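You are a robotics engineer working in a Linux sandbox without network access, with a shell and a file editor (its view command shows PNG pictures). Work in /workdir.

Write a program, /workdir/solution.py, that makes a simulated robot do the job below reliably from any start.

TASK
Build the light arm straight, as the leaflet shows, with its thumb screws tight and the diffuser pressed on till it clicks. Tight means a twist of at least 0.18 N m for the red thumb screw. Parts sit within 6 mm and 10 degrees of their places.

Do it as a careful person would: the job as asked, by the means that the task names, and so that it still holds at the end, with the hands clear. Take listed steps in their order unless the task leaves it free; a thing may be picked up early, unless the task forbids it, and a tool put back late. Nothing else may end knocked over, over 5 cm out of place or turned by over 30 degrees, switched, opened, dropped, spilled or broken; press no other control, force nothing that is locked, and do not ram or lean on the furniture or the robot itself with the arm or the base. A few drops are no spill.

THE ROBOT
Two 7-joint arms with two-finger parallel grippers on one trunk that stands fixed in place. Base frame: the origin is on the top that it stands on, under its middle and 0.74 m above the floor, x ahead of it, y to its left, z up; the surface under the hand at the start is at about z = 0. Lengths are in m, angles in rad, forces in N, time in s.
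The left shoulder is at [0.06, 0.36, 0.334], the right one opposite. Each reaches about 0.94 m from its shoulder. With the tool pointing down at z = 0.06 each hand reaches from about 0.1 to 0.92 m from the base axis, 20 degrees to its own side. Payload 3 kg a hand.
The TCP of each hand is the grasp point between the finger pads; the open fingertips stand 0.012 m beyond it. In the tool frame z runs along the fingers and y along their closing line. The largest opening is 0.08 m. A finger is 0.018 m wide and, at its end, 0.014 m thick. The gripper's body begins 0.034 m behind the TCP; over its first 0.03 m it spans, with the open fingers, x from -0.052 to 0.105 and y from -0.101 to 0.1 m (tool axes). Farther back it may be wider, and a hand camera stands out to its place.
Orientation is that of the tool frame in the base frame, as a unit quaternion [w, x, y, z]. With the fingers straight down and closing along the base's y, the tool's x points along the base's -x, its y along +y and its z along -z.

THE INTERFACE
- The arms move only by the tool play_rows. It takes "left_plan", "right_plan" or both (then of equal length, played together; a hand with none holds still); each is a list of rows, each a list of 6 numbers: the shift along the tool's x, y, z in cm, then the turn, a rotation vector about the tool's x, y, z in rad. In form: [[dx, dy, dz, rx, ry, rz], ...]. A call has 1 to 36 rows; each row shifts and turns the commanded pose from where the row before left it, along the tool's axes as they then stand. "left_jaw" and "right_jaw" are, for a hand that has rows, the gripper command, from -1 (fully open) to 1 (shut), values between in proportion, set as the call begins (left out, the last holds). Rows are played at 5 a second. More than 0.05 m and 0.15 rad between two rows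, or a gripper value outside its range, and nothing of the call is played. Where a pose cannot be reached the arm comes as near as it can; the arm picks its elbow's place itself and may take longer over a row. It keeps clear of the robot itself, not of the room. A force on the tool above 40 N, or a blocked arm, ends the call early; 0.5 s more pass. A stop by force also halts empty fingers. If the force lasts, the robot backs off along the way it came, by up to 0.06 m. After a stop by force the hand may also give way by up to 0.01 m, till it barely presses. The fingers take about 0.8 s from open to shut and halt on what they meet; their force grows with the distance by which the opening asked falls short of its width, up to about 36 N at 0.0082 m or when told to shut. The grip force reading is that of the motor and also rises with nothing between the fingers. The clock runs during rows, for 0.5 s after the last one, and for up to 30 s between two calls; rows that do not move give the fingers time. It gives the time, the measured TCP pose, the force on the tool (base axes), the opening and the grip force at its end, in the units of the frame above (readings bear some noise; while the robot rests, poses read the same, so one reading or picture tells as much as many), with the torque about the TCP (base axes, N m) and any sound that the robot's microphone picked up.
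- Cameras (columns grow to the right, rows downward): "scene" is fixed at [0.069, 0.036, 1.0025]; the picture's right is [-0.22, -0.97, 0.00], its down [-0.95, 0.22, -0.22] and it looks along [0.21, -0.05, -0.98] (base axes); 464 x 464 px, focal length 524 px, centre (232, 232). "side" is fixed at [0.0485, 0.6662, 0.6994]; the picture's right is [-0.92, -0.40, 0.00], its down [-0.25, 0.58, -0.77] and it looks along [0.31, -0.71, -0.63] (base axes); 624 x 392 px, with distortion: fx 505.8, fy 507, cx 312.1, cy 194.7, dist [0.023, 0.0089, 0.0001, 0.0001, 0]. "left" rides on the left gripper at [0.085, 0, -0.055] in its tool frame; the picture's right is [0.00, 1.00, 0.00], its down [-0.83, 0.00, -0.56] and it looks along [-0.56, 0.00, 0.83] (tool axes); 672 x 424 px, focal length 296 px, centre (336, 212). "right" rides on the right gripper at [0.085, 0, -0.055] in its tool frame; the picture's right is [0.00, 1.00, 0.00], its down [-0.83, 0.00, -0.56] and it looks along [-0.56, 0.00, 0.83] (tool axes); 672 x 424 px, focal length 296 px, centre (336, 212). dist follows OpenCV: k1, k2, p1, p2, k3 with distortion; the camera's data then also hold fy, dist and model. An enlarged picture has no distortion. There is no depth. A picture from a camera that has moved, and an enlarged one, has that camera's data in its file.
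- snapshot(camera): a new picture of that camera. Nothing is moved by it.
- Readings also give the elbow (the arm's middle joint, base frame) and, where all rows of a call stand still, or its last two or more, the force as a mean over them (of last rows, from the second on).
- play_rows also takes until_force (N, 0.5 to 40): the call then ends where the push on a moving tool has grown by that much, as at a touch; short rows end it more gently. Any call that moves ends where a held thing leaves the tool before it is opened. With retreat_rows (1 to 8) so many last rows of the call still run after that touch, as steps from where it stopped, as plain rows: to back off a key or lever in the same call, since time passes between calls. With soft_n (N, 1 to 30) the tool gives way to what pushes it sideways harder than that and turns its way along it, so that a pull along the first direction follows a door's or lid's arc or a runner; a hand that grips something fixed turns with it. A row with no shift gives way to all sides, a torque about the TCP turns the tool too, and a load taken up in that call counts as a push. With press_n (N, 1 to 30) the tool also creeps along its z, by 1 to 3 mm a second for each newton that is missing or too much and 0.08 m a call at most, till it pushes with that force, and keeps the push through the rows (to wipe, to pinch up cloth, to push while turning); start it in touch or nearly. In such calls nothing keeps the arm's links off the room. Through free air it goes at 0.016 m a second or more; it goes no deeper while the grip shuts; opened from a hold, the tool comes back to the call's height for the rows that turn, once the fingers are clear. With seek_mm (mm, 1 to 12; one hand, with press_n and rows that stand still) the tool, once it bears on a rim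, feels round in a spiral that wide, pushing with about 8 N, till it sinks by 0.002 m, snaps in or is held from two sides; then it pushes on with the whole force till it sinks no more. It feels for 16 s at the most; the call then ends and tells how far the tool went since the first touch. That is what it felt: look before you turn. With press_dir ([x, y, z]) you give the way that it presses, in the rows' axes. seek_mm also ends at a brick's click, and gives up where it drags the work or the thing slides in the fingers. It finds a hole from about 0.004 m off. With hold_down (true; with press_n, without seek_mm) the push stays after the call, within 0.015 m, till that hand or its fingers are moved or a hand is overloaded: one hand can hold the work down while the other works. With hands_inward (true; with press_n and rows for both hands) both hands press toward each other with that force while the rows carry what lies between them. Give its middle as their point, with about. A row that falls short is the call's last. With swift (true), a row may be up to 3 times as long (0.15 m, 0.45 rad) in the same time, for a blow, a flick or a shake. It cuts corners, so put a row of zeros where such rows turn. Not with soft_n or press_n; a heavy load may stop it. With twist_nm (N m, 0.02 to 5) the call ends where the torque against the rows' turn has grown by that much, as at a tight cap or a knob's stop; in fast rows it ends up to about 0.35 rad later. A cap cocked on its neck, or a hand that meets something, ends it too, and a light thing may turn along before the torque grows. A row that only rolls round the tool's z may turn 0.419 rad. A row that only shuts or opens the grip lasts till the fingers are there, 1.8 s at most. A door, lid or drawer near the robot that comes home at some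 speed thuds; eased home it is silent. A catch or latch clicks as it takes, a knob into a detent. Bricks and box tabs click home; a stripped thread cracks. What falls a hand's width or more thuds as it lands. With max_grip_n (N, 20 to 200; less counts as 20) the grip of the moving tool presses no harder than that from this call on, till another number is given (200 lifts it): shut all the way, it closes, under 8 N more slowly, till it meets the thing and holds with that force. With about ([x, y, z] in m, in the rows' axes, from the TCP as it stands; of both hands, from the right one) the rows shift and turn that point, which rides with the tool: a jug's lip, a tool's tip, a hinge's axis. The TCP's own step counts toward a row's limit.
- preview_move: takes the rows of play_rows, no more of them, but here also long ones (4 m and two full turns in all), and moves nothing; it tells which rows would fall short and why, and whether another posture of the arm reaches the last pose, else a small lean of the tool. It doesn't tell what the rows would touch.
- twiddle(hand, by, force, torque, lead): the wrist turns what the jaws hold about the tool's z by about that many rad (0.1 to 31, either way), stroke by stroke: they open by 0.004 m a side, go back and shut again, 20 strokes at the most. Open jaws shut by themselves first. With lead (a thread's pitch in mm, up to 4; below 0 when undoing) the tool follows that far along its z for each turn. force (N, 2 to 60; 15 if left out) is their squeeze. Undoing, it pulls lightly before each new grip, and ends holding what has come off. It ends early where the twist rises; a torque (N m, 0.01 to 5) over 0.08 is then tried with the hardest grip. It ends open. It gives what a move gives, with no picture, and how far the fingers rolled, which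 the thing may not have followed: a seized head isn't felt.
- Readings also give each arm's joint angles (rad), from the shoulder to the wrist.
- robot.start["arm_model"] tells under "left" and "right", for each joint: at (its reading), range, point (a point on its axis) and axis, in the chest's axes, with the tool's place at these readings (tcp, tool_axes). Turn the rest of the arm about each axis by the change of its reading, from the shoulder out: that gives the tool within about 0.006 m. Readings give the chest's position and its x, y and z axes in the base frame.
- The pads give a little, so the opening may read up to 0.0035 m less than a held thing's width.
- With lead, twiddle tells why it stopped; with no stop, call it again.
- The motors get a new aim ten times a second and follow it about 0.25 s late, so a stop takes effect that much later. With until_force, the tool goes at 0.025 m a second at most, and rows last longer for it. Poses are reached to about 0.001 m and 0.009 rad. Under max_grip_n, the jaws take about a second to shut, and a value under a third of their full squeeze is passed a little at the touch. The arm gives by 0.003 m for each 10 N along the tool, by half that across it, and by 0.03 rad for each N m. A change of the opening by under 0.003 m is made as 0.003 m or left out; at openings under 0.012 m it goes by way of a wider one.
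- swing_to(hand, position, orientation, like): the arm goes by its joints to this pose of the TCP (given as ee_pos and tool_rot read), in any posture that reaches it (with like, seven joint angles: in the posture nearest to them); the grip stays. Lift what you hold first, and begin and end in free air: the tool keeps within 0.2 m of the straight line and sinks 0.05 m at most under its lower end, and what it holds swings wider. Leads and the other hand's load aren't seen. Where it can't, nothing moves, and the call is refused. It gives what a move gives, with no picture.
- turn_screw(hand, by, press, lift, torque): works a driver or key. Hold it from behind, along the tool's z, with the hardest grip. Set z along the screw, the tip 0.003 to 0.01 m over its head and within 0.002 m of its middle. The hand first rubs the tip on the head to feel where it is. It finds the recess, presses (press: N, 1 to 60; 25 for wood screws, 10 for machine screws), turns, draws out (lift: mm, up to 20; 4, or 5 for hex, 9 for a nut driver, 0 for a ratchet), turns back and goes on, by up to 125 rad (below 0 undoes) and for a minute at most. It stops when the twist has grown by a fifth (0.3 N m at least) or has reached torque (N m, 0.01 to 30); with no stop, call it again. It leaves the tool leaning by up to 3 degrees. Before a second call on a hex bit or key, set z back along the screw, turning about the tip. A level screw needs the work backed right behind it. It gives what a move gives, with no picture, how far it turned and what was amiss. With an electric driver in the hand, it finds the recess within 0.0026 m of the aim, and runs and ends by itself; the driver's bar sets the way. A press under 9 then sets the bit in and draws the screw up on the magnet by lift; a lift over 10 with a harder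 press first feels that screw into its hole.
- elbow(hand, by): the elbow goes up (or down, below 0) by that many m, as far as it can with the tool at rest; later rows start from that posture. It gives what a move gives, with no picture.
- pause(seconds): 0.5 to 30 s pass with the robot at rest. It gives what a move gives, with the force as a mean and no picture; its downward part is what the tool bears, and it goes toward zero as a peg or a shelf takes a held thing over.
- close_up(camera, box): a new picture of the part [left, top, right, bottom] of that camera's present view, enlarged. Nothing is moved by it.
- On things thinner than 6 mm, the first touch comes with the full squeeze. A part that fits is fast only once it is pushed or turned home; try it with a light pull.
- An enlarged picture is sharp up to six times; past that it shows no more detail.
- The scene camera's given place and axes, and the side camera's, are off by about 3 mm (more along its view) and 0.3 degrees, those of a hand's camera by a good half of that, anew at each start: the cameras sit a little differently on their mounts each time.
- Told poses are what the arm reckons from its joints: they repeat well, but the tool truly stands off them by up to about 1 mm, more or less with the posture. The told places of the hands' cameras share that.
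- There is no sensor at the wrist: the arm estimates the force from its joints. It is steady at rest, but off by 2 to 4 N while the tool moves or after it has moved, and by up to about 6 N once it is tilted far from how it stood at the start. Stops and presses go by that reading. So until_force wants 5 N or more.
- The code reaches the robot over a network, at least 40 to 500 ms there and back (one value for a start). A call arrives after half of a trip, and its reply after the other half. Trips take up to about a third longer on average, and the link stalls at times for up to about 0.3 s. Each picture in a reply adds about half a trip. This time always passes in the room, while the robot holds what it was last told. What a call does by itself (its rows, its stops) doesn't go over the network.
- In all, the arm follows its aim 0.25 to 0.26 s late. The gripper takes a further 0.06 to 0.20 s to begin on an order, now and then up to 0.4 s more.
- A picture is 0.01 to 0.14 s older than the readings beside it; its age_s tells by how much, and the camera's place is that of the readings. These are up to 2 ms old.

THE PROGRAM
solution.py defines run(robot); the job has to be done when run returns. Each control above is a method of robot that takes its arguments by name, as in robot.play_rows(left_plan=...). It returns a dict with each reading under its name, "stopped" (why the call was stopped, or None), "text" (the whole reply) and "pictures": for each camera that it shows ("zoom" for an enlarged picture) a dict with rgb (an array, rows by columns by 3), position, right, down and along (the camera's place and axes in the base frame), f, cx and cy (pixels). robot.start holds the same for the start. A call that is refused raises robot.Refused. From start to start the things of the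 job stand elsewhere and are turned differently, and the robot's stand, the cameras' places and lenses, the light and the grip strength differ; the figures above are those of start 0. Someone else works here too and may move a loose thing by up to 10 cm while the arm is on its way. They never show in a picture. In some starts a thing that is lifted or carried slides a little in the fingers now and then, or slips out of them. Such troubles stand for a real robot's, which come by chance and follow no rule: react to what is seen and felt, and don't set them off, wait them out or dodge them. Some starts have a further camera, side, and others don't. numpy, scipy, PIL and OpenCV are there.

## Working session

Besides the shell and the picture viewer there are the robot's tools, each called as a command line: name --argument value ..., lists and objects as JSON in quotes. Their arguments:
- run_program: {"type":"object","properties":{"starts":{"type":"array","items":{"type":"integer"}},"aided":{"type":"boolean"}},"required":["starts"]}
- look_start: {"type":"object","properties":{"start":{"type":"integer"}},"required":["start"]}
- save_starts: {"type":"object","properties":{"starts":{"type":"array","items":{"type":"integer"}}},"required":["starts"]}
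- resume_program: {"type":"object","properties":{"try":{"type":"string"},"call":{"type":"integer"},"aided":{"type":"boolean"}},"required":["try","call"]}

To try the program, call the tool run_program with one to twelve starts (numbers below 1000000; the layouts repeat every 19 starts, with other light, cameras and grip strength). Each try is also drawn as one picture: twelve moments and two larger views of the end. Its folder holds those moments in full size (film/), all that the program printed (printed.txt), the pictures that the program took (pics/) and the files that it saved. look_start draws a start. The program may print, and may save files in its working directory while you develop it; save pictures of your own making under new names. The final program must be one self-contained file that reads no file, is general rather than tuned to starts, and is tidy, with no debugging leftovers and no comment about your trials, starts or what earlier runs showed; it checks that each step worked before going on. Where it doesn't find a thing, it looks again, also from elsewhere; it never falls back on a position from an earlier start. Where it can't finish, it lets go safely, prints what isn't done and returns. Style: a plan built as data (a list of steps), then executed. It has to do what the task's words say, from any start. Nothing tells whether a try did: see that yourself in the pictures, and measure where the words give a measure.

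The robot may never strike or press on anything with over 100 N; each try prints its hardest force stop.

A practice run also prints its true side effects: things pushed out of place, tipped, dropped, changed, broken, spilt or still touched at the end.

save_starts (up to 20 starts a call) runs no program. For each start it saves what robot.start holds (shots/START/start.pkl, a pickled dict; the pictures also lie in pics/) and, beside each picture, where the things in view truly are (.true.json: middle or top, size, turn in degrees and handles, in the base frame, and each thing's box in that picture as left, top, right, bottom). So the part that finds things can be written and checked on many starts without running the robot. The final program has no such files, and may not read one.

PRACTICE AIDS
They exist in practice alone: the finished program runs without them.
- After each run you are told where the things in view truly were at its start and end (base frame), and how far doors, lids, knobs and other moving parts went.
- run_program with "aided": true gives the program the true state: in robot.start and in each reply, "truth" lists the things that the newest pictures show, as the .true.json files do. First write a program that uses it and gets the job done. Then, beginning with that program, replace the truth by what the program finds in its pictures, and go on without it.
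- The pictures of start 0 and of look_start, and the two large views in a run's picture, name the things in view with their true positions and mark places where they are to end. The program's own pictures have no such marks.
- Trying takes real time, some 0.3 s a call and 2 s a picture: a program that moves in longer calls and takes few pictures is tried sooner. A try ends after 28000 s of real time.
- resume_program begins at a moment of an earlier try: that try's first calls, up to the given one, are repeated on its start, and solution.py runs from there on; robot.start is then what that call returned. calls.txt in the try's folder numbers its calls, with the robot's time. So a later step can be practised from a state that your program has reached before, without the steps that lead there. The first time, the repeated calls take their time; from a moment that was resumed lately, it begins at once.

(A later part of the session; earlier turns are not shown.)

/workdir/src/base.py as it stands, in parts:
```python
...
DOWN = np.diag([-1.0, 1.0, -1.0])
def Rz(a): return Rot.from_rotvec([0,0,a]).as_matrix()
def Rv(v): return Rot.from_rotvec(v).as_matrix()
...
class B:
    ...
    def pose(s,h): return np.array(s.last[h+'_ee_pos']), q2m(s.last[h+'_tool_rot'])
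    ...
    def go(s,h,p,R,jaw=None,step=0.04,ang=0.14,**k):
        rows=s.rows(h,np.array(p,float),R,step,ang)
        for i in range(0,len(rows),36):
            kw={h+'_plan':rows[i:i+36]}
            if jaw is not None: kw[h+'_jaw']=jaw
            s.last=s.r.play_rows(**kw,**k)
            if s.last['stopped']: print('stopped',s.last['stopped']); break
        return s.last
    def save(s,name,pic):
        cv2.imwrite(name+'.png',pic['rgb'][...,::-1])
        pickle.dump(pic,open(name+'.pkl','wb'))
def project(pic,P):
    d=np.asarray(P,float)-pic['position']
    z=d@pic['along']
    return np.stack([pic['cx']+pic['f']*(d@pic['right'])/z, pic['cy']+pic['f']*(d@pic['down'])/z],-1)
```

View /workdir/tmp/a.png

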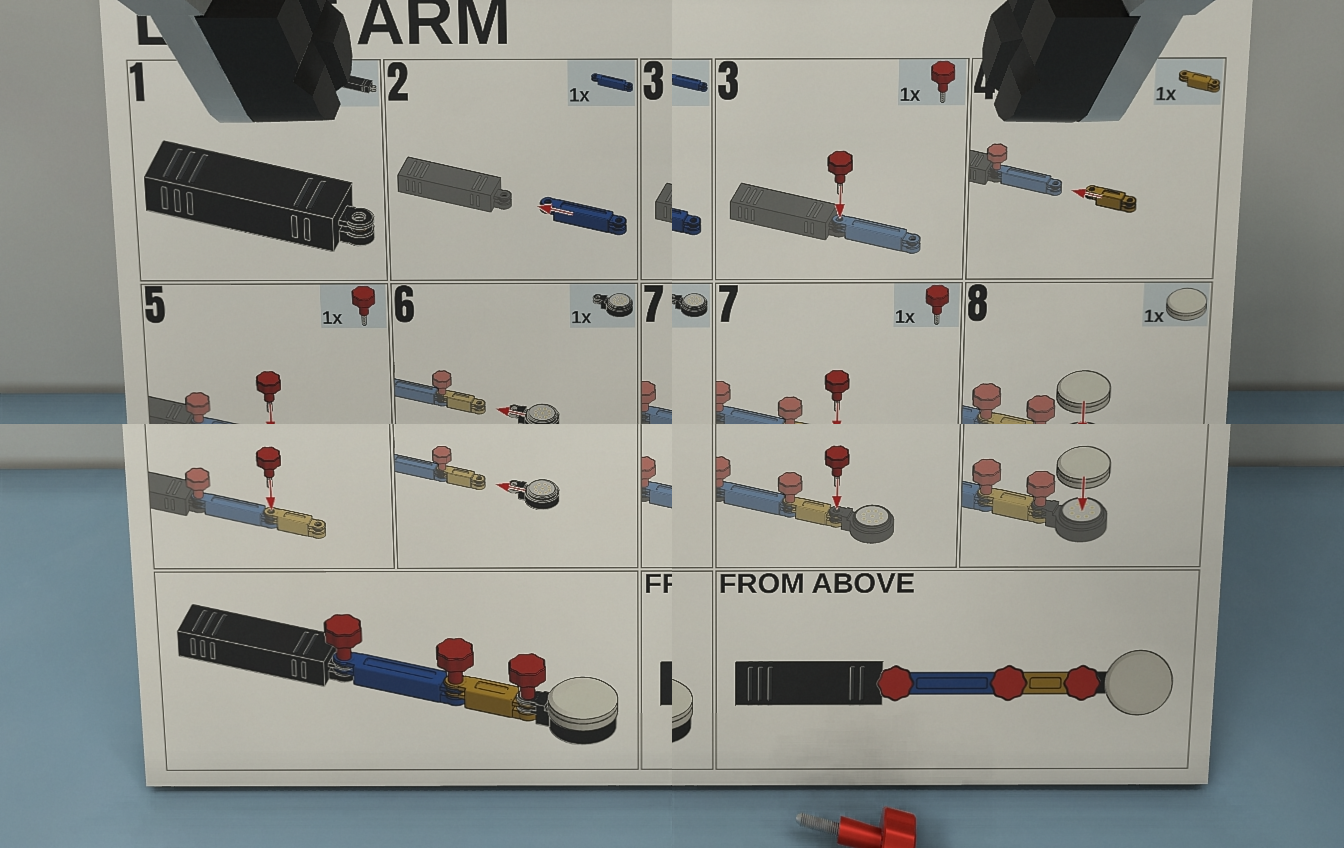

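```bash
cd /workdir; cat >> src/base.py <<'EOF'
CAM_P=np.array([0.085,0,-0.055]); CAM_A=np.array([-0.5622,0,0.827]); CAM_D=np.array([-0.827,0,-0.5622])
def look_pose(target,az,elev,dist):
    """tool pose such that the camera looks at target along heading az, elev below horizontal"""
    pitch=elev-np.arctan2(0.827,0.5622)
    R=Rz(az)@Rv([0,pitch,0])@DOWN
    cam=np.array(target)-dist*(R@CAM_A)
    return cam-R@CAM_P,R
def zoom_at(b,h,P,size,name):
    p,R=b.pose(h)
    pic=dict(position=p+R@CAM_P,right=R[:,1],down=R@CAM_D,along=R@CAM_A,f=296.4,cx=336,cy=212)
    u,v=project(pic,P); d=(np.array(P)-pic['position'])@pic['along']
    w=size/d*296.4/2; hh=w*424/672
    z=b.r.close_up(camera=h,box=[int(u-w),int(v-hh),int(u+w),int(v+hh)])
    b.save(name,z['pictures']['zoom']); return z
EOF
cat > src/e2.py <<'EOF'
def run(robot):
    b=B(robot)
    T={}
    for t in robot.start['truth']: T.setdefault(t['name'],[]).append(t)
    r=b.go('right',[0.45,-0.40,0.35],DOWN)
    def view(h,name,P,az,elev,dist,size):
        p,R=look_pose(P,az,np.radians(elev),dist)
        p0,R0=b.pose(h)
        b.go(h,[p0[0],p0[1],max(p0[2],0.18)],R0)
        b.go(h,[p[0],p[1],max(p[2],0.18)],R)
        b.go(h,p,R)
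        print(name,p,b.pose(h)[0])
        zoom_at(b,h,P,size,name)
    c=np.array(T['long blue arm'][0]['centre']); y=np.radians(T['long blue arm'][0]['yaw'])
    view('left','blue_top',c,y+np.pi/2,88,0.2,0.12)
    view('left','blue_side',c,y+np.pi/2,40,0.24,0.12)
    c=np.array(T['hand grip'][0]['centre']); y=np.radians(T['hand grip'][0]['yaw'])
    view('left','grip_top',c,0,88,0.2,0.17)
    view('left','grip_side',c+[0,-0.05,0],0,35,0.24,0.08)
    c=np.array(T['video lamp'][0]['centre']); y=np.radians(T['video lamp'][0]['yaw'])
    view('left','lamp_top',c,y-np.pi/2,88,0.2,0.1)
    view('left','lamp_side',c,y-np.pi/2,38,0.24,0.1)
    c=np.array(T['short gold arm'][0]['centre']); y=np.radians(T['short gold arm'][0]['yaw'])
    view('left','gold_top',c,y-np.pi/2,88,0.2,0.09)
    view('left','gold_side',c,y-np.pi/2,35,0.24,0.09)
    b.go('left',[0.35,0.35,0.3],DOWN)
    c=np.array(T['red thumb screw'][2]['centre']); y=np.radians(T['red thumb screw'][2]['yaw'])
    view('right','screw_top',c,0,88,0.2,0.08)
    view('right','screw_side',c,y+np.pi,40,0.24,0.08)
    c=np.array(T['white diffuser'][0]['centre'])
    view('right','diff_side',c,0,35,0.24,0.08)
    c=np.array(T['screw holder'][0]['centre'])
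    view('right','holder',c,0,60,0.24,0.15)
EOF
cat src/base.py src/e2.py > solution.py
cat > mont.py <<'EOF'
import sys,cv2,numpy as np,glob,os
def mont(files,cols,out='/workdir/tmp/a.png',scale=1.0,flip=False):
    ims=[]
    for f in files:
        im=cv2.imread(f)
        if flip: im=im[::-1,::-1].copy()
        if scale!=1: im=cv2.resize(im,None,fx=scale,fy=scale,interpolation=cv2.INTER_AREA)
        cv2.putText(im,os.path.basename(f)[:-4],(3,14),0,0.5,(0,255,255),1); ims.append(im)
    h=max(i.shape[0] for i in ims); w=max(i.shape[1] for i in ims)
    W=np.zeros((h*((len(ims)+cols-1)//cols),w*cols,3),np.uint8)
    for k,im in enumerate(ims): W[k//cols*h:k//cols*h+im.shape[0],k%cols*w:k%cols*w+im.shape[1]]=im
    cv2.imwrite(out,W)
if __name__=='__main__':
    a=sys.argv
    mont(a[5:],int(a[2]),'/workdir/tmp/'+a[1]+'.png',float(a[3]),a[4]=='1')
EOF
```

```text
(no output)
```

run_program --starts '[0]' --aided true

```text
start 0: the program ran to its end; ended at 65 s after 50 calls; force stops 0; side effects: none; picture: runs/004_start0/film.png
truly, at the start (base frame, m): long blue arm middle [0.274, 0.22, 0.017], turned -30.0 degrees; short gold arm middle [0.283, -0.009, 0.017], turned 68.0 degrees; video lamp middle [0.238, 0.126, 0.018], turned 36.0 degrees; red thumb screw middle [0.42, 0.087, 0.021], turned 48.0 degrees; red thumb screw middle [0.509, -0.037, 0.013], turned -15.0 degrees; red thumb screw middle [0.263, -0.123, 0.021], turned -157.0 degrees; white diffuser middle [0.301, -0.199, 0.016], turned -71.0 degrees; light arm leaflet middle [0.628, 0.018, 0.133], turned -90.0 degrees; screw holder middle [0.433, -0.05, 0.019], turned -90.0 degrees; hand grip middle [0.365, 0.146, 0.019], turned -90.0 degrees
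truly, at the end (base frame, m): long blue arm middle [0.274, 0.22, 0.017], turned -30.0 degrees; short gold arm middle [0.283, -0.009, 0.017], turned 68.0 degrees; video lamp middle [0.238, 0.126, 0.018], turned 36.0 degrees; red thumb screw middle [0.42, 0.087, 0.021], turned 48.0 degrees; red thumb screw middle [0.509, -0.037, 0.013], turned -15.0 degrees; red thumb screw middle [0.263, -0.123, 0.021], turned -157.0 degrees; white diffuser middle [0.301, -0.199, 0.016], turned -71.0 degrees; screw holder middle [0.433, -0.05, 0.019], turned -90.0 degrees; light arm board middle [0.345, 0.03, 0.008], turned -90.0 degrees; hand grip middle [0.365, 0.146, 0.019], turned -90.0 degrees; light arm leaflet middle [0.628, 0.018, 0.133], turned -90.0 degrees
blue_top [0.2918 0.2509 0.125 ] [0.2922 0.2517 0.1244]
blue_side [0.2305 0.1446 0.1415] [0.23   0.1444 0.142 ]
grip_top [0.4006 0.146  0.127 ] [0.4008 0.1459 0.1267]
grip_side [0.2674 0.096  0.1354] [0.2669 0.0963 0.1356]
lamp_top [0.2589 0.0972 0.126 ] [0.2582 0.0979 0.1265]
lamp_side [0.1843 0.1999 0.1394] [0.2124 0.1609 0.1785]
gold_top [ 0.316  -0.0223  0.125 ] [ 0.3157 -0.0223  0.1248]
gold_side [0.1925 0.0276 0.1334] [0.1924 0.027  0.1332]
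screw_top [ 0.2986 -0.123   0.129 ] [ 0.2999 -0.1229  0.1297]
screw_side [ 0.1828 -0.157   0.1455] [ 0.2178 -0.1462  0.1775]
diff_side [ 0.2034 -0.199   0.1324] [ 0.2177 -0.1485  0.18  ]
holder [ 0.3937 -0.05    0.1658] [ 0.3941 -0.0504  0.1655]
```

```bash
cd /workdir/runs/004_start0; python3 ../../mont.py a 2 1 1 blue_top.png blue_side.png grip_top.png grip_side.png lamp_top.png lamp_side.png;  python3 ../../mont.py b 2 1 1 gold_top.png gold_side.png screw_top.png screw_side.png diff_side.png holder.png
```

```text
(no output)
```

View /workdir/tmp/a.png

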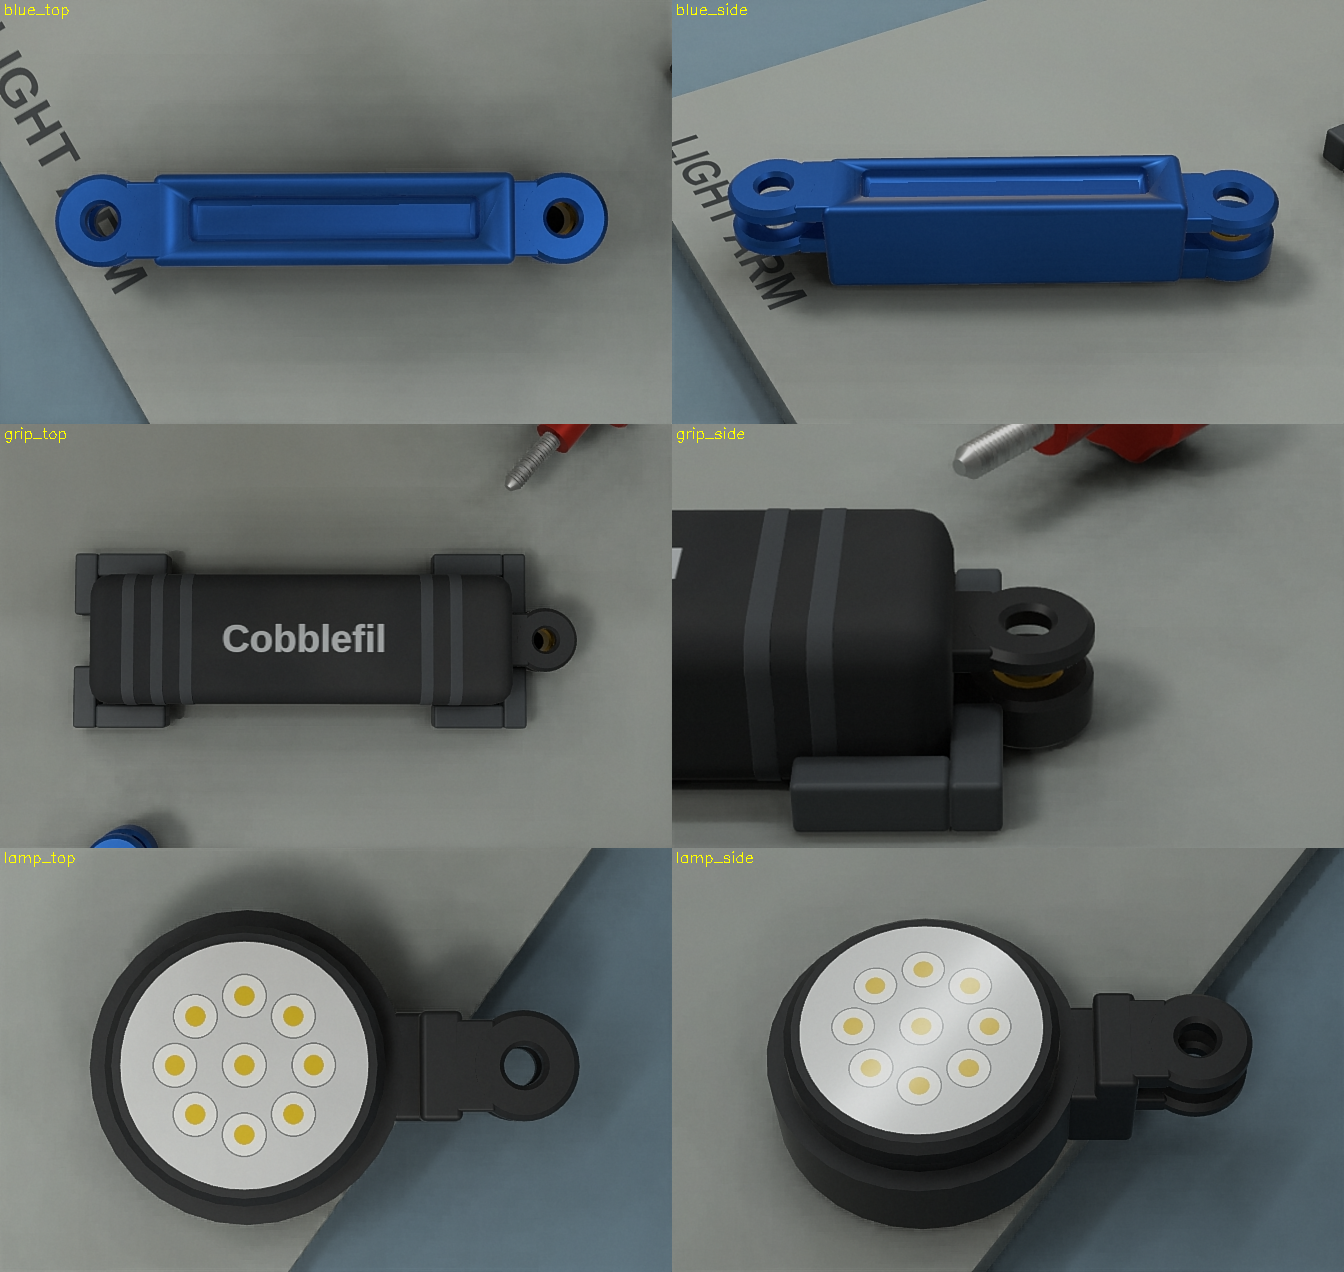

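View /workdir/tmp/b.png

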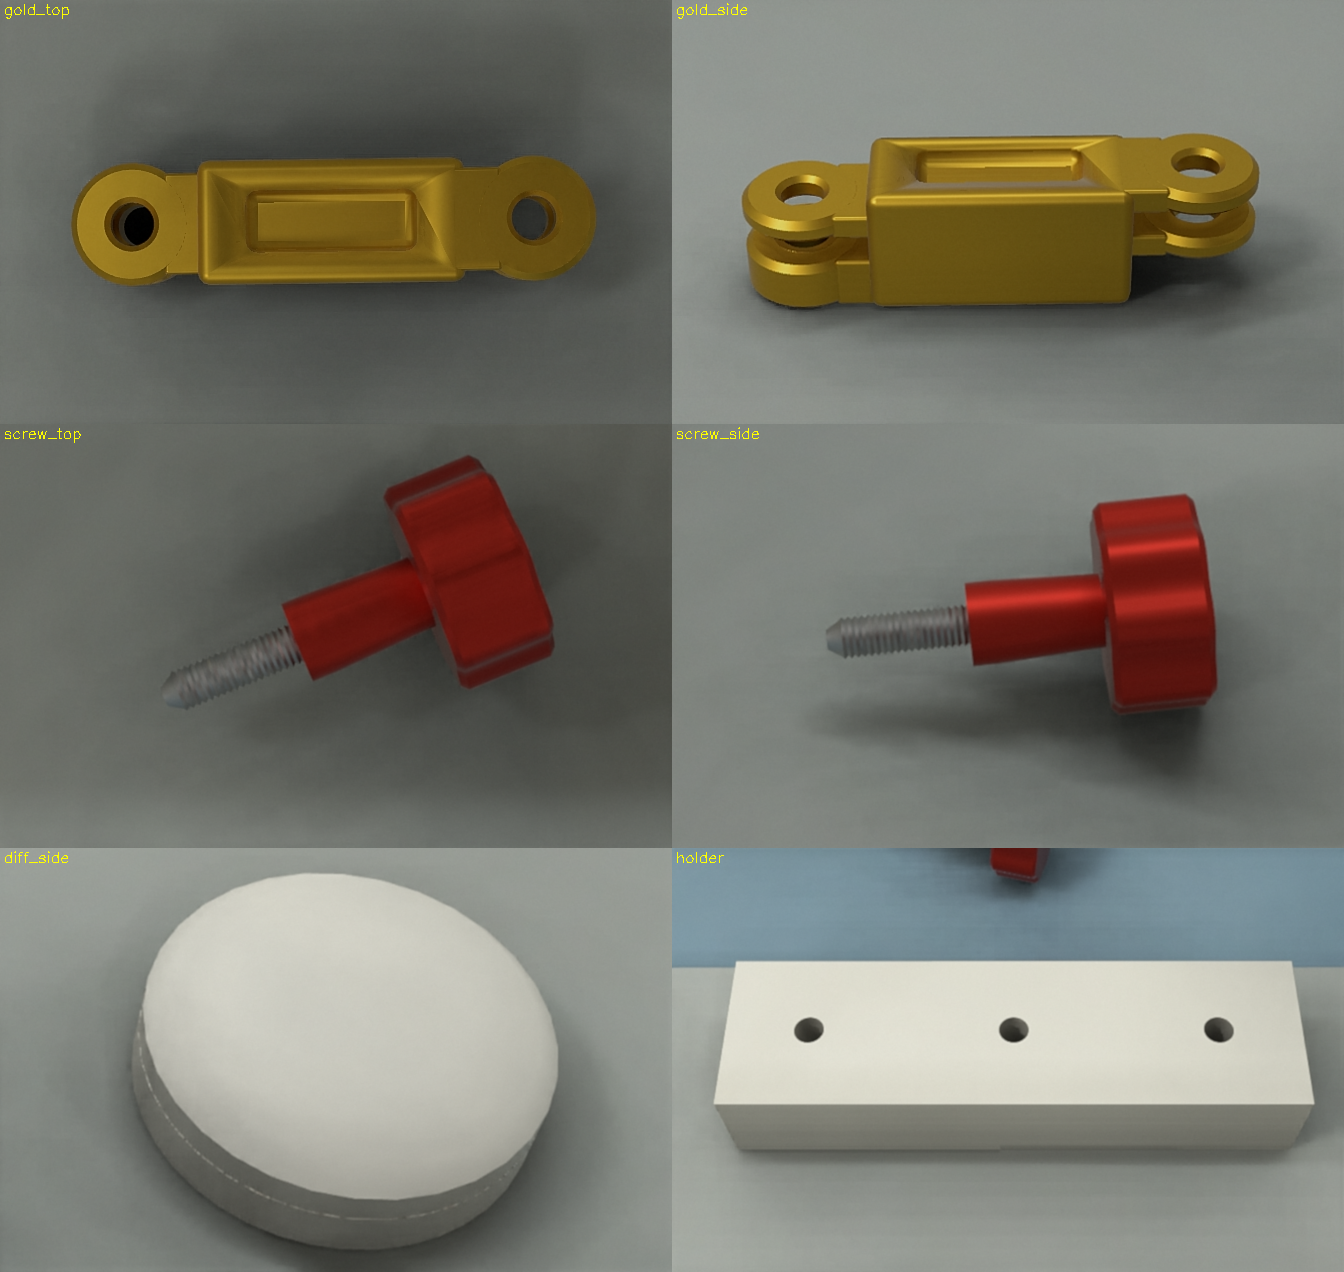

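```bash
cd /workdir; python3 -c "import mujoco; print(mujoco.__version__)"; cat > src/e3.py <<'EOF'
def run(robot):
    b=B(robot)
    # right hand points to +y, left looks at it
    def snap(n,c='left'): b.save(n,robot.snapshot(camera=c)['pictures'][c])
    b.go('left',[0.35,0.35,0.35],DOWN)
    b.go('right',[0.35,-0.1,0.3],DOWN,jaw=0.0)
    p,R=look_pose([0.35,-0.1,0.34],-np.pi/2,np.radians(0),0.33)
    b.go('left',p,R); print(p,b.pose('left')[0],b.pose('right'))
    snap('y'); zoom_at(b,'left',[0.35,-0.1,0.34],0.3,'yz'); zoom_at(b,'left',[0.35,-0.1,0.315],0.1,'yzz')
    b.go('right',[0.35,-0.1,0.3],Rz(np.pi/2)@DOWN); print(b.pose('right'))
    snap('x'); zoom_at(b,'left',[0.35,-0.1,0.34],0.3,'xz'); zoom_at(b,'left',[0.35,-0.1,0.315],0.1,'xzz')
    b.go('right',[0.35,-0.1,0.3],Rz(np.pi/2)@DOWN,jaw=-1); b.go('right',[0.35,-0.1,0.3],Rz(np.pi/2)@DOWN,jaw=-1)
    zoom_at(b,'left',[0.35,-0.1,0.34],0.3,'xzo')
    b.go('right',[0.35,-0.1,0.3],Rz(np.pi/4)@DOWN,jaw=-1)
    zoom_at(b,'left',[0.35,-0.1,0.315],0.15,'diag')
    snap('side','side'); snap('scene','scene')
    print(robot.preview_move(left_plan=[[-40,0,0,0,0,0]])['text'])
    print(robot.preview_move(right_plan=[[0,30,0,0,0,0]]))
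EOF
cat src/base.py src/e3.py > solution.py
```

```text
3.10.0
```

run_program --starts '[0]' --aided true

```text
start 0: the program ran to its end; ended at 20 s after 19 calls; force stops 0; side effects: none; picture: runs/005_start0/film.png
truly, at the start (base frame, m): long blue arm middle [0.274, 0.22, 0.017], turned -30.0 degrees; short gold arm middle [0.283, -0.009, 0.017], turned 68.0 degrees; video lamp middle [0.238, 0.126, 0.018], turned 36.0 degrees; red thumb screw middle [0.42, 0.087, 0.021], turned 48.0 degrees; red thumb screw middle [0.509, -0.037, 0.013], turned -15.0 degrees; red thumb screw middle [0.263, -0.123, 0.021], turned -157.0 degrees; white diffuser middle [0.301, -0.199, 0.016], turned -71.0 degrees; light arm leaflet middle [0.628, 0.018, 0.133], turned -90.0 degrees; screw holder middle [0.433, -0.05, 0.019], turned -90.0 degrees; hand grip middle [0.365, 0.146, 0.019], turned -90.0 degrees
truly, at the end (base frame, m): long blue arm middle [0.274, 0.22, 0.017], turned -30.0 degrees; short gold arm middle [0.283, -0.009, 0.017], turned 68.0 degrees; video lamp middle [0.238, 0.126, 0.018], turned 36.0 degrees; red thumb screw middle [0.42, 0.087, 0.021], turned 48.0 degrees; red thumb screw middle [0.509, -0.037, 0.013], turned -15.0 degrees; red thumb screw middle [0.263, -0.123, 0.021], turned -157.0 degrees; white diffuser middle [0.301, -0.199, 0.016], turned -71.0 degrees; screw holder middle [0.433, -0.05, 0.019], turned -90.0 degrees; light arm board middle [0.345, 0.03, 0.008], turned -90.0 degrees; hand grip middle [0.365, 0.146, 0.019], turned -90.0 degrees; light arm leaflet middle [0.628, 0.018, 0.133], turned -90.0 degrees
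[0.35   0.1367 0.3794] [0.3494 0.1365 0.3782] (array([ 0.3497, -0.0995,  0.3   ]), array([[-1.,  0.,  0.],
       [ 0.,  1.,  0.],
       [ 0.,  0., -1.]]))
(array([ 0.3496, -0.0994,  0.2995]), array([[ 0.0028, -1.    , -0.0014],
       [-1.    , -0.0028,  0.0014],
       [-0.0014,  0.0014, -1.    ]]))
every row is in reach
{'stopped': None, 'text': 'every row is in reach', 'every row is in reach': '', 'truth': [{'name': 'long blue arm', 'centre': [0.274, 0.22, 0.017], 'size': [0.096, 0.016, 0.018], 'yaw': -30.0, 'tilt': 0, 'foot_top_z': [0.008, 0.026]}, {'name': 'short gold arm', 'centre': [0.283, -0.009, 0.017], 'size': [0.068, 0.016, 0.018], 'yaw': 68.0, 'tilt': 0, 'foot_top_z': [0.008, 0.026]}, {'name': 'video lamp', 'centre': [0.238, 0.126, 0.018], 'size': [0.071, 0.046, 0.02], 'yaw': 36.0, 'tilt': 0, 'foot_top_z': [0.008, 0.028]}, {'name': 'red thumb screw', 'centre': [0.42, 0.087, 0.021], 'size': [0.025, 0.025, 0.045], 'yaw': 48.0, 'tilt': 90, 'foot_top_z': [0.005, 0.037]}, {'name': 'red thumb screw', 'centre': [0.509, -0.037, 0.013], 'size': [0.025, 0.025, 0.045], 'yaw': -15.0, 'tilt': 90, 'foot_top_z': [-0.005, 0.031]}, {'name': 'red thumb screw', 'centre': [0.263, -0.123, 0.021], 'size': [0.025, 0.025, 0.045], 'yaw': -157.0, 'tilt': 90, 'foot_top_z': [0.003, 0.039]}, {'name': 'white diffuser', 'centre': [0.301, -0.199, 0.016], 'size': [0.048, 0.048, 0.016], 'yaw': -71.0, 'tilt': 0, 'foot_top_z': [0.008, 0.024]}, {'name': 'screw holder', 'centre': [0.433, -0.05, 0.019], 'size': [0.124, 0.036, 0.022], 'yaw': -90.0, 'tilt': 0, 'foot_top_z': [0.008, 0.03]}, {'name': 'light arm board', 'centre': [0.345, 0.03, 0.008], 'size': [0.54, 0.24, 0.015], 'yaw': -90.0, 'tilt': 0, 'foot_top_z': [0.0, 0.015]}, {'name': 'hand grip', 'centre': [0.365, 0.146, 0.019], 'size': [0.121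, 0.032, 0.022], 'yaw': -90.0, 'tilt': 0, 'foot_top_z': [0.008, 0.03]}, {'name': 'light arm leaflet', 'centre': [0.628, 0.018, 0.133], 'size': [0.42, 0.193, 0.265], 'yaw': -90.0, 'tilt': 0, 'foot_top_z': [0.0, 0.265]}], 'pictures': {}}
```

```bash
cd /workdir/runs/005_start0; python3 ../../mont.py a 2 1 0 y.png yz.png yzz.png diag.png  xz.png xzz.png xzo.png x.png
```

```text
(no output)
```

View /workdir/tmp/a.png

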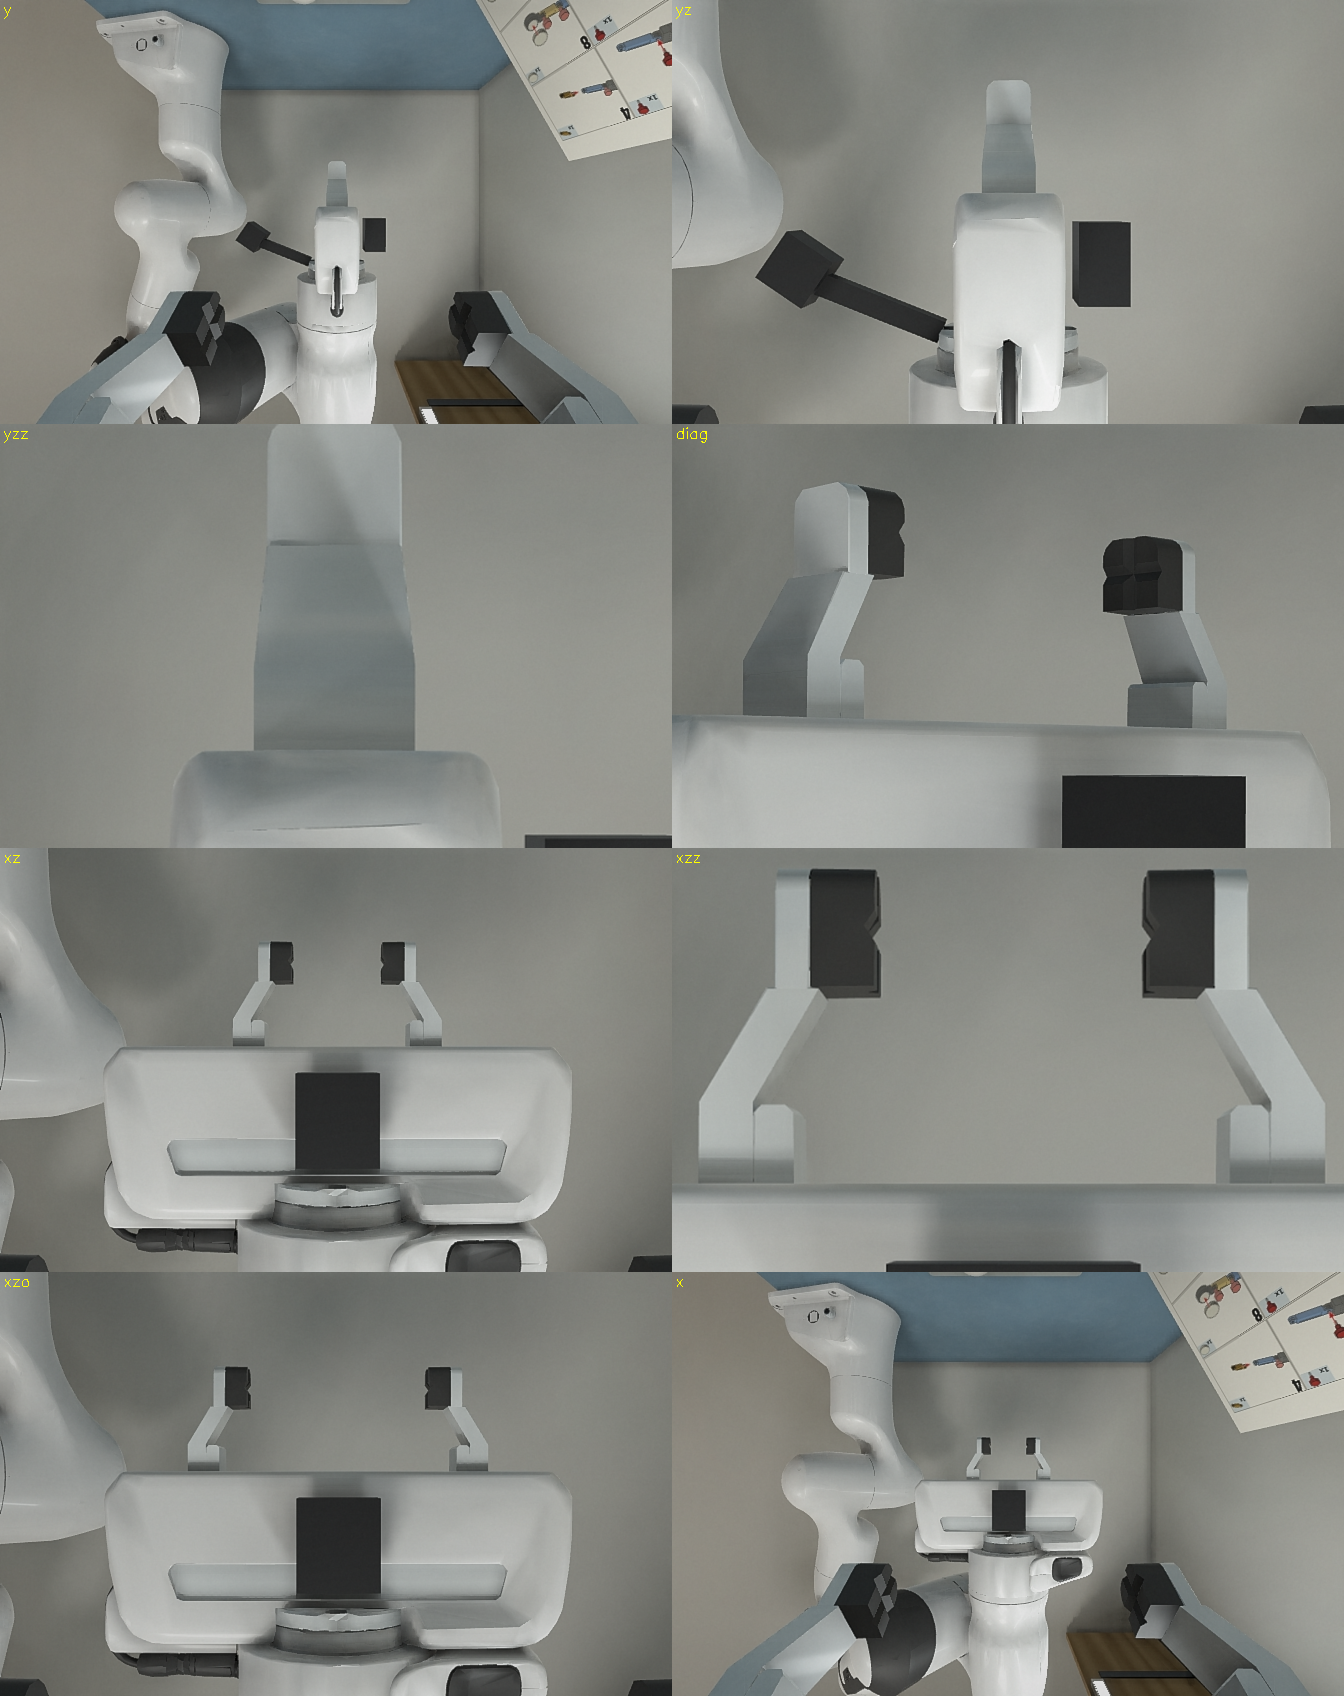

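View /workdir/runs/005_start0/film.png

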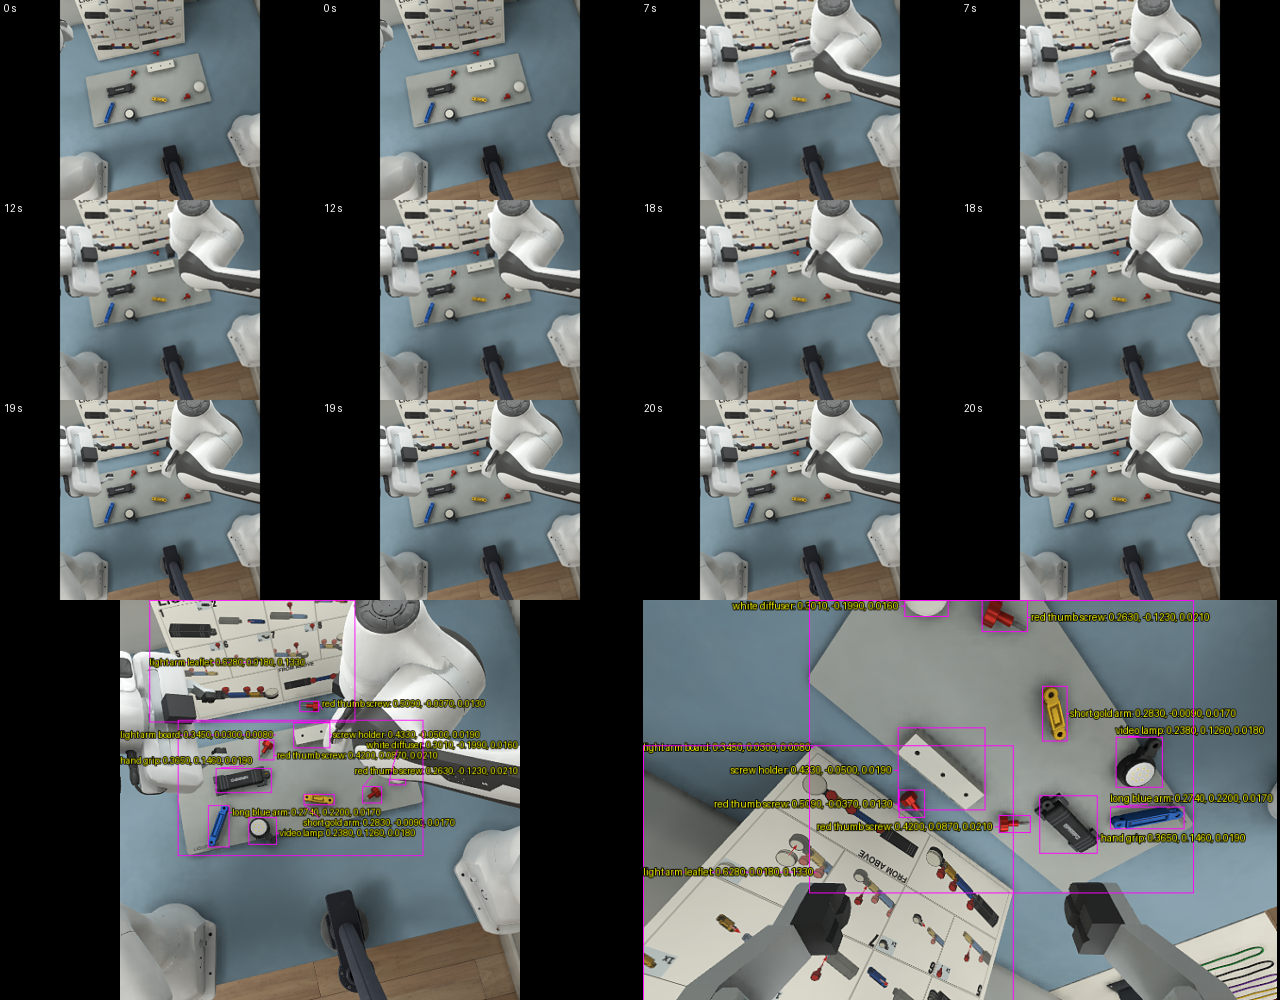

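```bash
cd /workdir; cat >> src/base.py <<'EOF'
def brief(r,h,tag=''):
    print(tag,'t',r['time_s'],'p',r[h+'_ee_pos'],'F',r[h+'_contact_force'],'M',r[h+'_moment'],'w',r[h+'_gripper_width'],'gf',r[h+'_gripper_force'],'stop',r['stopped'])
    known=('time_s','left_','right_','chest','left joints','right joints')
    for l in r['text'].split('\n'):
        if not l.startswith(known): print('    >>',l)
def truth(r,name): return [t for t in r['truth'] if name in t['name']]
def jawv(w): return float(np.clip(1-w/0.04,-1,1))
def grip(b,h,w,n=4,**k):
    b.last=b.r.play_rows(**{h+'_plan':[[0]*6]*n,h+'_jaw':jawv(w)},**k); return b.last
def yawR(a): return Rz(np.radians(a))@DOWN
EOF
cat > src/e4.py <<'EOF'
def run(robot):
    b=B(robot); S=robot.start
    g=truth(S,'gold')[0]; bl=truth(S,'blue')[0]; hg=truth(S,'hand grip')[0]
    h='right'
    b.go('left',[0.35,0.35,0.3],DOWN)
    c=np.array(g['centre']); R=yawR(g['yaw']-180)
    b.go(h,c+[0,0,0.1],R,jaw=jawv(0.04)); b.go(h,[c[0],c[1],0.022],R,step=0.02); brief(grip(b,h,0),h,'gold')
    b.go(h,c+[0,0,0.06],R); b.go(h,[0.27,-0.13,0.07],R); brief(b.go(h,[0.27,-0.13,0.0225],R,step=0.01),h); grip(b,h,0.04); b.go(h,[0.27,-0.13,0.15],R)
    b.go(h,[0.35,-0.35,0.3],DOWN)
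    h='left'
    # camera on the male side: tool x along -x of the part
    c=np.array(bl['centre']); R=yawR(bl['yaw'])
    b.go(h,c+[0,0,0.1],R,jaw=jawv(0.04)); brief(b.go(h,[c[0],c[1],0.014],R,step=0.02),h); brief(grip(b,h,0),h,'blue')
    b.go(h,c+[0,0,0.08],R)
    J=np.array(hg['centre'])+[0,-0.0525,0]
    R=yawR(-90)
    b.go(h,[J[0],J[1]-0.06,0.08],R); brief(b.go(h,[J[0],J[1]-0.06,0.0235],R,step=0.01),h,'low')
    b.save('s0',robot.snapshot(camera=h)['pictures'][h])
    brief(b.go(h,[J[0],J[1]-0.06,0.018],R,step=0.001,until_force=5),h,'touch')
    z=b.pose(h)[0][2]
    brief(b.go(h,[J[0],J[1]-0.06,z+0.001],R),h,'up')
    for d in (0.055,0.05,0.046,0.043,0.041,0.04,0.039,0.038):
        brief(b.go(h,[J[0],J[1]-d,z+0.001],R,step=0.002,until_force=15),h,'in %g'%d)
    b.save('s1',robot.snapshot(camera=h)['pictures'][h])
    brief(grip(b,h,0.04),h); b.go(h,[J[0],J[1]-0.04,0.12],R)
    p,R=look_pose(J,0,np.radians(88),0.18); b.go(h,p,R); print(truth(zoom_at(b,h,J,0.05,'j_top'),'blue'))
    p,R=look_pose(J,0,np.radians(30),0.22); b.go(h,p,R); zoom_at(b,h,J,0.07,'j_side')
    b.go(h,[0.3,0.35,0.2],DOWN)
    h='right'
    s=[t for t in truth(S,'screw') if t['tilt']==0 and 'thumb' in t['name']][0]; c=np.array(s['centre'])
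    top=c[2]+0.0225
    b.go(h,[c[0],c[1],0.13],yawR(-90),jaw=jawv(0.045)); b.go(h,[c[0],c[1],top-0.001],yawR(-90),step=0.02); brief(grip(b,h,0),h,'screw')
    b.go(h,[c[0],c[1],0.10],yawR(-90),step=0.02)
    b.save('s2',robot.snapshot(camera=h)['pictures'][h])
    b.go(h,[J[0],J[1],0.10],yawR(-90)); brief(b.go(h,[J[0],J[1],0.075],yawR(-90)),h)
    b.save('s3',robot.snapshot(camera=h)['pictures'][h])
    brief(b.go(h,[J[0],J[1],0.05],yawR(-90),step=0.002,until_force=6),h,'down')
    b.save('s4',robot.snapshot(camera=h)['pictures'][h])
    for i in range(3):
        r=b.last=robot.twiddle(hand=h,by=20,torque=0.25,lead=0.8); brief(r,h,'tw')
        print(r.keys())
    p,R=b.pose(h); b.go(h,p+[0,0,0.06],R)
    p,R=look_pose(J,0,np.radians(30),0.22); b.go(h,p,R); print(zoom_at(b,h,J+[0,0,0.01],0.1,'j_side2')['truth'])
EOF
cat src/base.py src/e4.py > solution.py
```

```text
(no output)
```

run_program --starts '[8]' --aided true

```text
start 8: the program ran to its end; ended at 94 s after 51 calls; force stops 1, the hardest at 60 N; side effects: none; picture: runs/006_start8/film.png
truly, at the start (base frame, m): long blue arm middle [0.2, 0.198, 0.009], turned -85.0 degrees; short gold arm middle [0.334, -0.068, 0.017], turned 161.0 degrees; video lamp middle [0.2, -0.262, 0.014], turned 26.0 degrees; red thumb screw middle [0.432, -0.011, 0.017], turned -139.0 degrees; red thumb screw middle [0.433, -0.15, 0.036], turned -90.0 degrees; red thumb screw middle [0.382, -0.33, 0.013], turned -1.0 degrees; white diffuser middle [0.265, -0.345, 0.015], turned 6.0 degrees; light arm leaflet middle [0.615, -0.076, 0.133], turned -86.0 degrees; hand grip middle [0.365, 0.046, 0.019], turned -90.0 degrees; screw holder middle [0.433, -0.15, 0.019], turned -90.0 degrees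; light arm board middle [0.345, -0.07, 0.008], turned -90.0 degrees
truly, at the end (base frame, m): long blue arm middle [0.2, 0.198, 0.009], turned -85.0 degrees; short gold arm middle [0.27, -0.13, 0.017], turned 161.0 degrees; video lamp middle [0.2, -0.262, 0.014], turned 26.0 degrees; red thumb screw middle [0.432, -0.011, 0.017], turned -139.0 degrees; red thumb screw middle [0.382, -0.098, 0.031], turned 81.0 degrees; red thumb screw middle [0.382, -0.33, 0.013], turned -1.0 degrees; white diffuser middle [0.265, -0.345, 0.015], turned 6.0 degrees; hand grip middle [0.365, 0.046, 0.019], turned -90.0 degrees; light arm board middle [0.345, -0.07, 0.008], turned -90.0 degrees; screw holder middle [0.433, -0.15, 0.019], turned -90.0 degrees; light arm leaflet middle [0.615, -0.076, 0.133], turned -86.0 degrees
'])
tw t 91.8 p [0.3845, -0.047, 0.0922] F [-0.5, -0.4, 0.6] M [-0.02, -0.1, -0.02] w 0.0 gf 0.0 stop the jaws are shut, and hold nothing
    >> fingers rolled: 0.0
    >> strokes: 0
    >> stopped: the jaws are shut, and hold nothing
dict_keys(['stopped', 'text', 'time_s', 'left_ee_pos', 'left_tool_rot', 'left_contact_force', 'left_mean force', 'left_moment', 'left_gripper_width', 'left_gripper_force', 'left_joint angles', 'left_elbow', 'right_ee_pos', 'right_tool_rot', 'right_contact_force', 'right_mean force', 'right_moment', 'right_gripper_width', 'right_gripper_force', 'right_joint angles', 'right_elbow', 'chest position', 'chest axes', 'fingers rolled', 'strokes', 'truth', 'pictures'])
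stopped stopped in row 4 (right hand): the force on the tool passed its limit at 60 N (the readings are from after the stop) (hand on the other arm); the commanded pose is now the measured one
[{'name': 'long blue arm', 'centre': [0.2, 0.198, 0.009], 'size': [0.096, 0.016, 0.018], 'yaw': -85.0, 'tilt': 0, 'foot_top_z': [0.0, 0.018]}, {'name': 'short gold arm', 'centre': [0.27, -0.13, 0.017], 'size': [0.068, 0.016, 0.018], 'yaw': 161.0, 'tilt': 0, 'foot_top_z': [0.008, 0.026]}, {'name': 'video lamp', 'centre': [0.2, -0.262, 0.014], 'size': [0.071, 0.046, 0.02], 'yaw': 26.0, 'tilt': 11, 'foot_top_z': [-0.004, 0.032]}, {'name': 'red thumb screw', 'centre': [0.432, -0.011, 0.017], 'size': [0.025, 0.025, 0.045], 'yaw': -139.0, 'tilt': 72, 'foot_top_z': [-0.003, 0.037]}, {'name': 'red thumb screw', 'centre': [0.382, -0.098, 0.031], 'size': [0.025, 0.025, 0.045], 'yaw': 81.0, 'tilt': 180, 'foot_top_z': [0.008, 0.053]}, {'name': 'red thumb screw', 'centre': [0.382, -0.33, 0.013], 'size': [0.025, 0.025, 0.045], 'yaw': -1.0, 'tilt': 91, 'foot_top_z': [-0.005, 0.031]}, {'name': 'white diffuser', 'centre': [0.265, -0.345, 0.015], 'size': [0.048, 0.048, 0.016], 'yaw': 6.0, 'tilt': 17, 'foot_top_z': [-0.001, 0.03]}, {'name': 'hand grip', 'centre': [0.365, 0.046, 0.019], 'size': [0.121, 0.032, 0.022], 'yaw': -90.0, 'tilt': 0, 'foot_top_z': [0.008, 0.03]}, {'name': 'light arm board', 'centre': [0.345, -0.07, 0.008], 'size': [0.54, 0.24, 0.015], 'yaw': -90.0, 'tilt': 0, 'foot_top_z': [0.0, 0.015]}, {'name': 'screw holder', 'centre': [0.433, -0.15, 0.019], 'size': [0.124, 0.036, 0.022], 'yaw': -90.0, 'tilt': 0, 'foot_top_z': [0.008, 0.03]}, {'name': 'light arm leaflet', 'centre': [0.615, -0.076, 0.133], 'size': [0.42, 0.193, 0.265], 'yaw': -86.0, 'tilt': 0, 'foot_top_z': [0.0, 0.265]}]
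```

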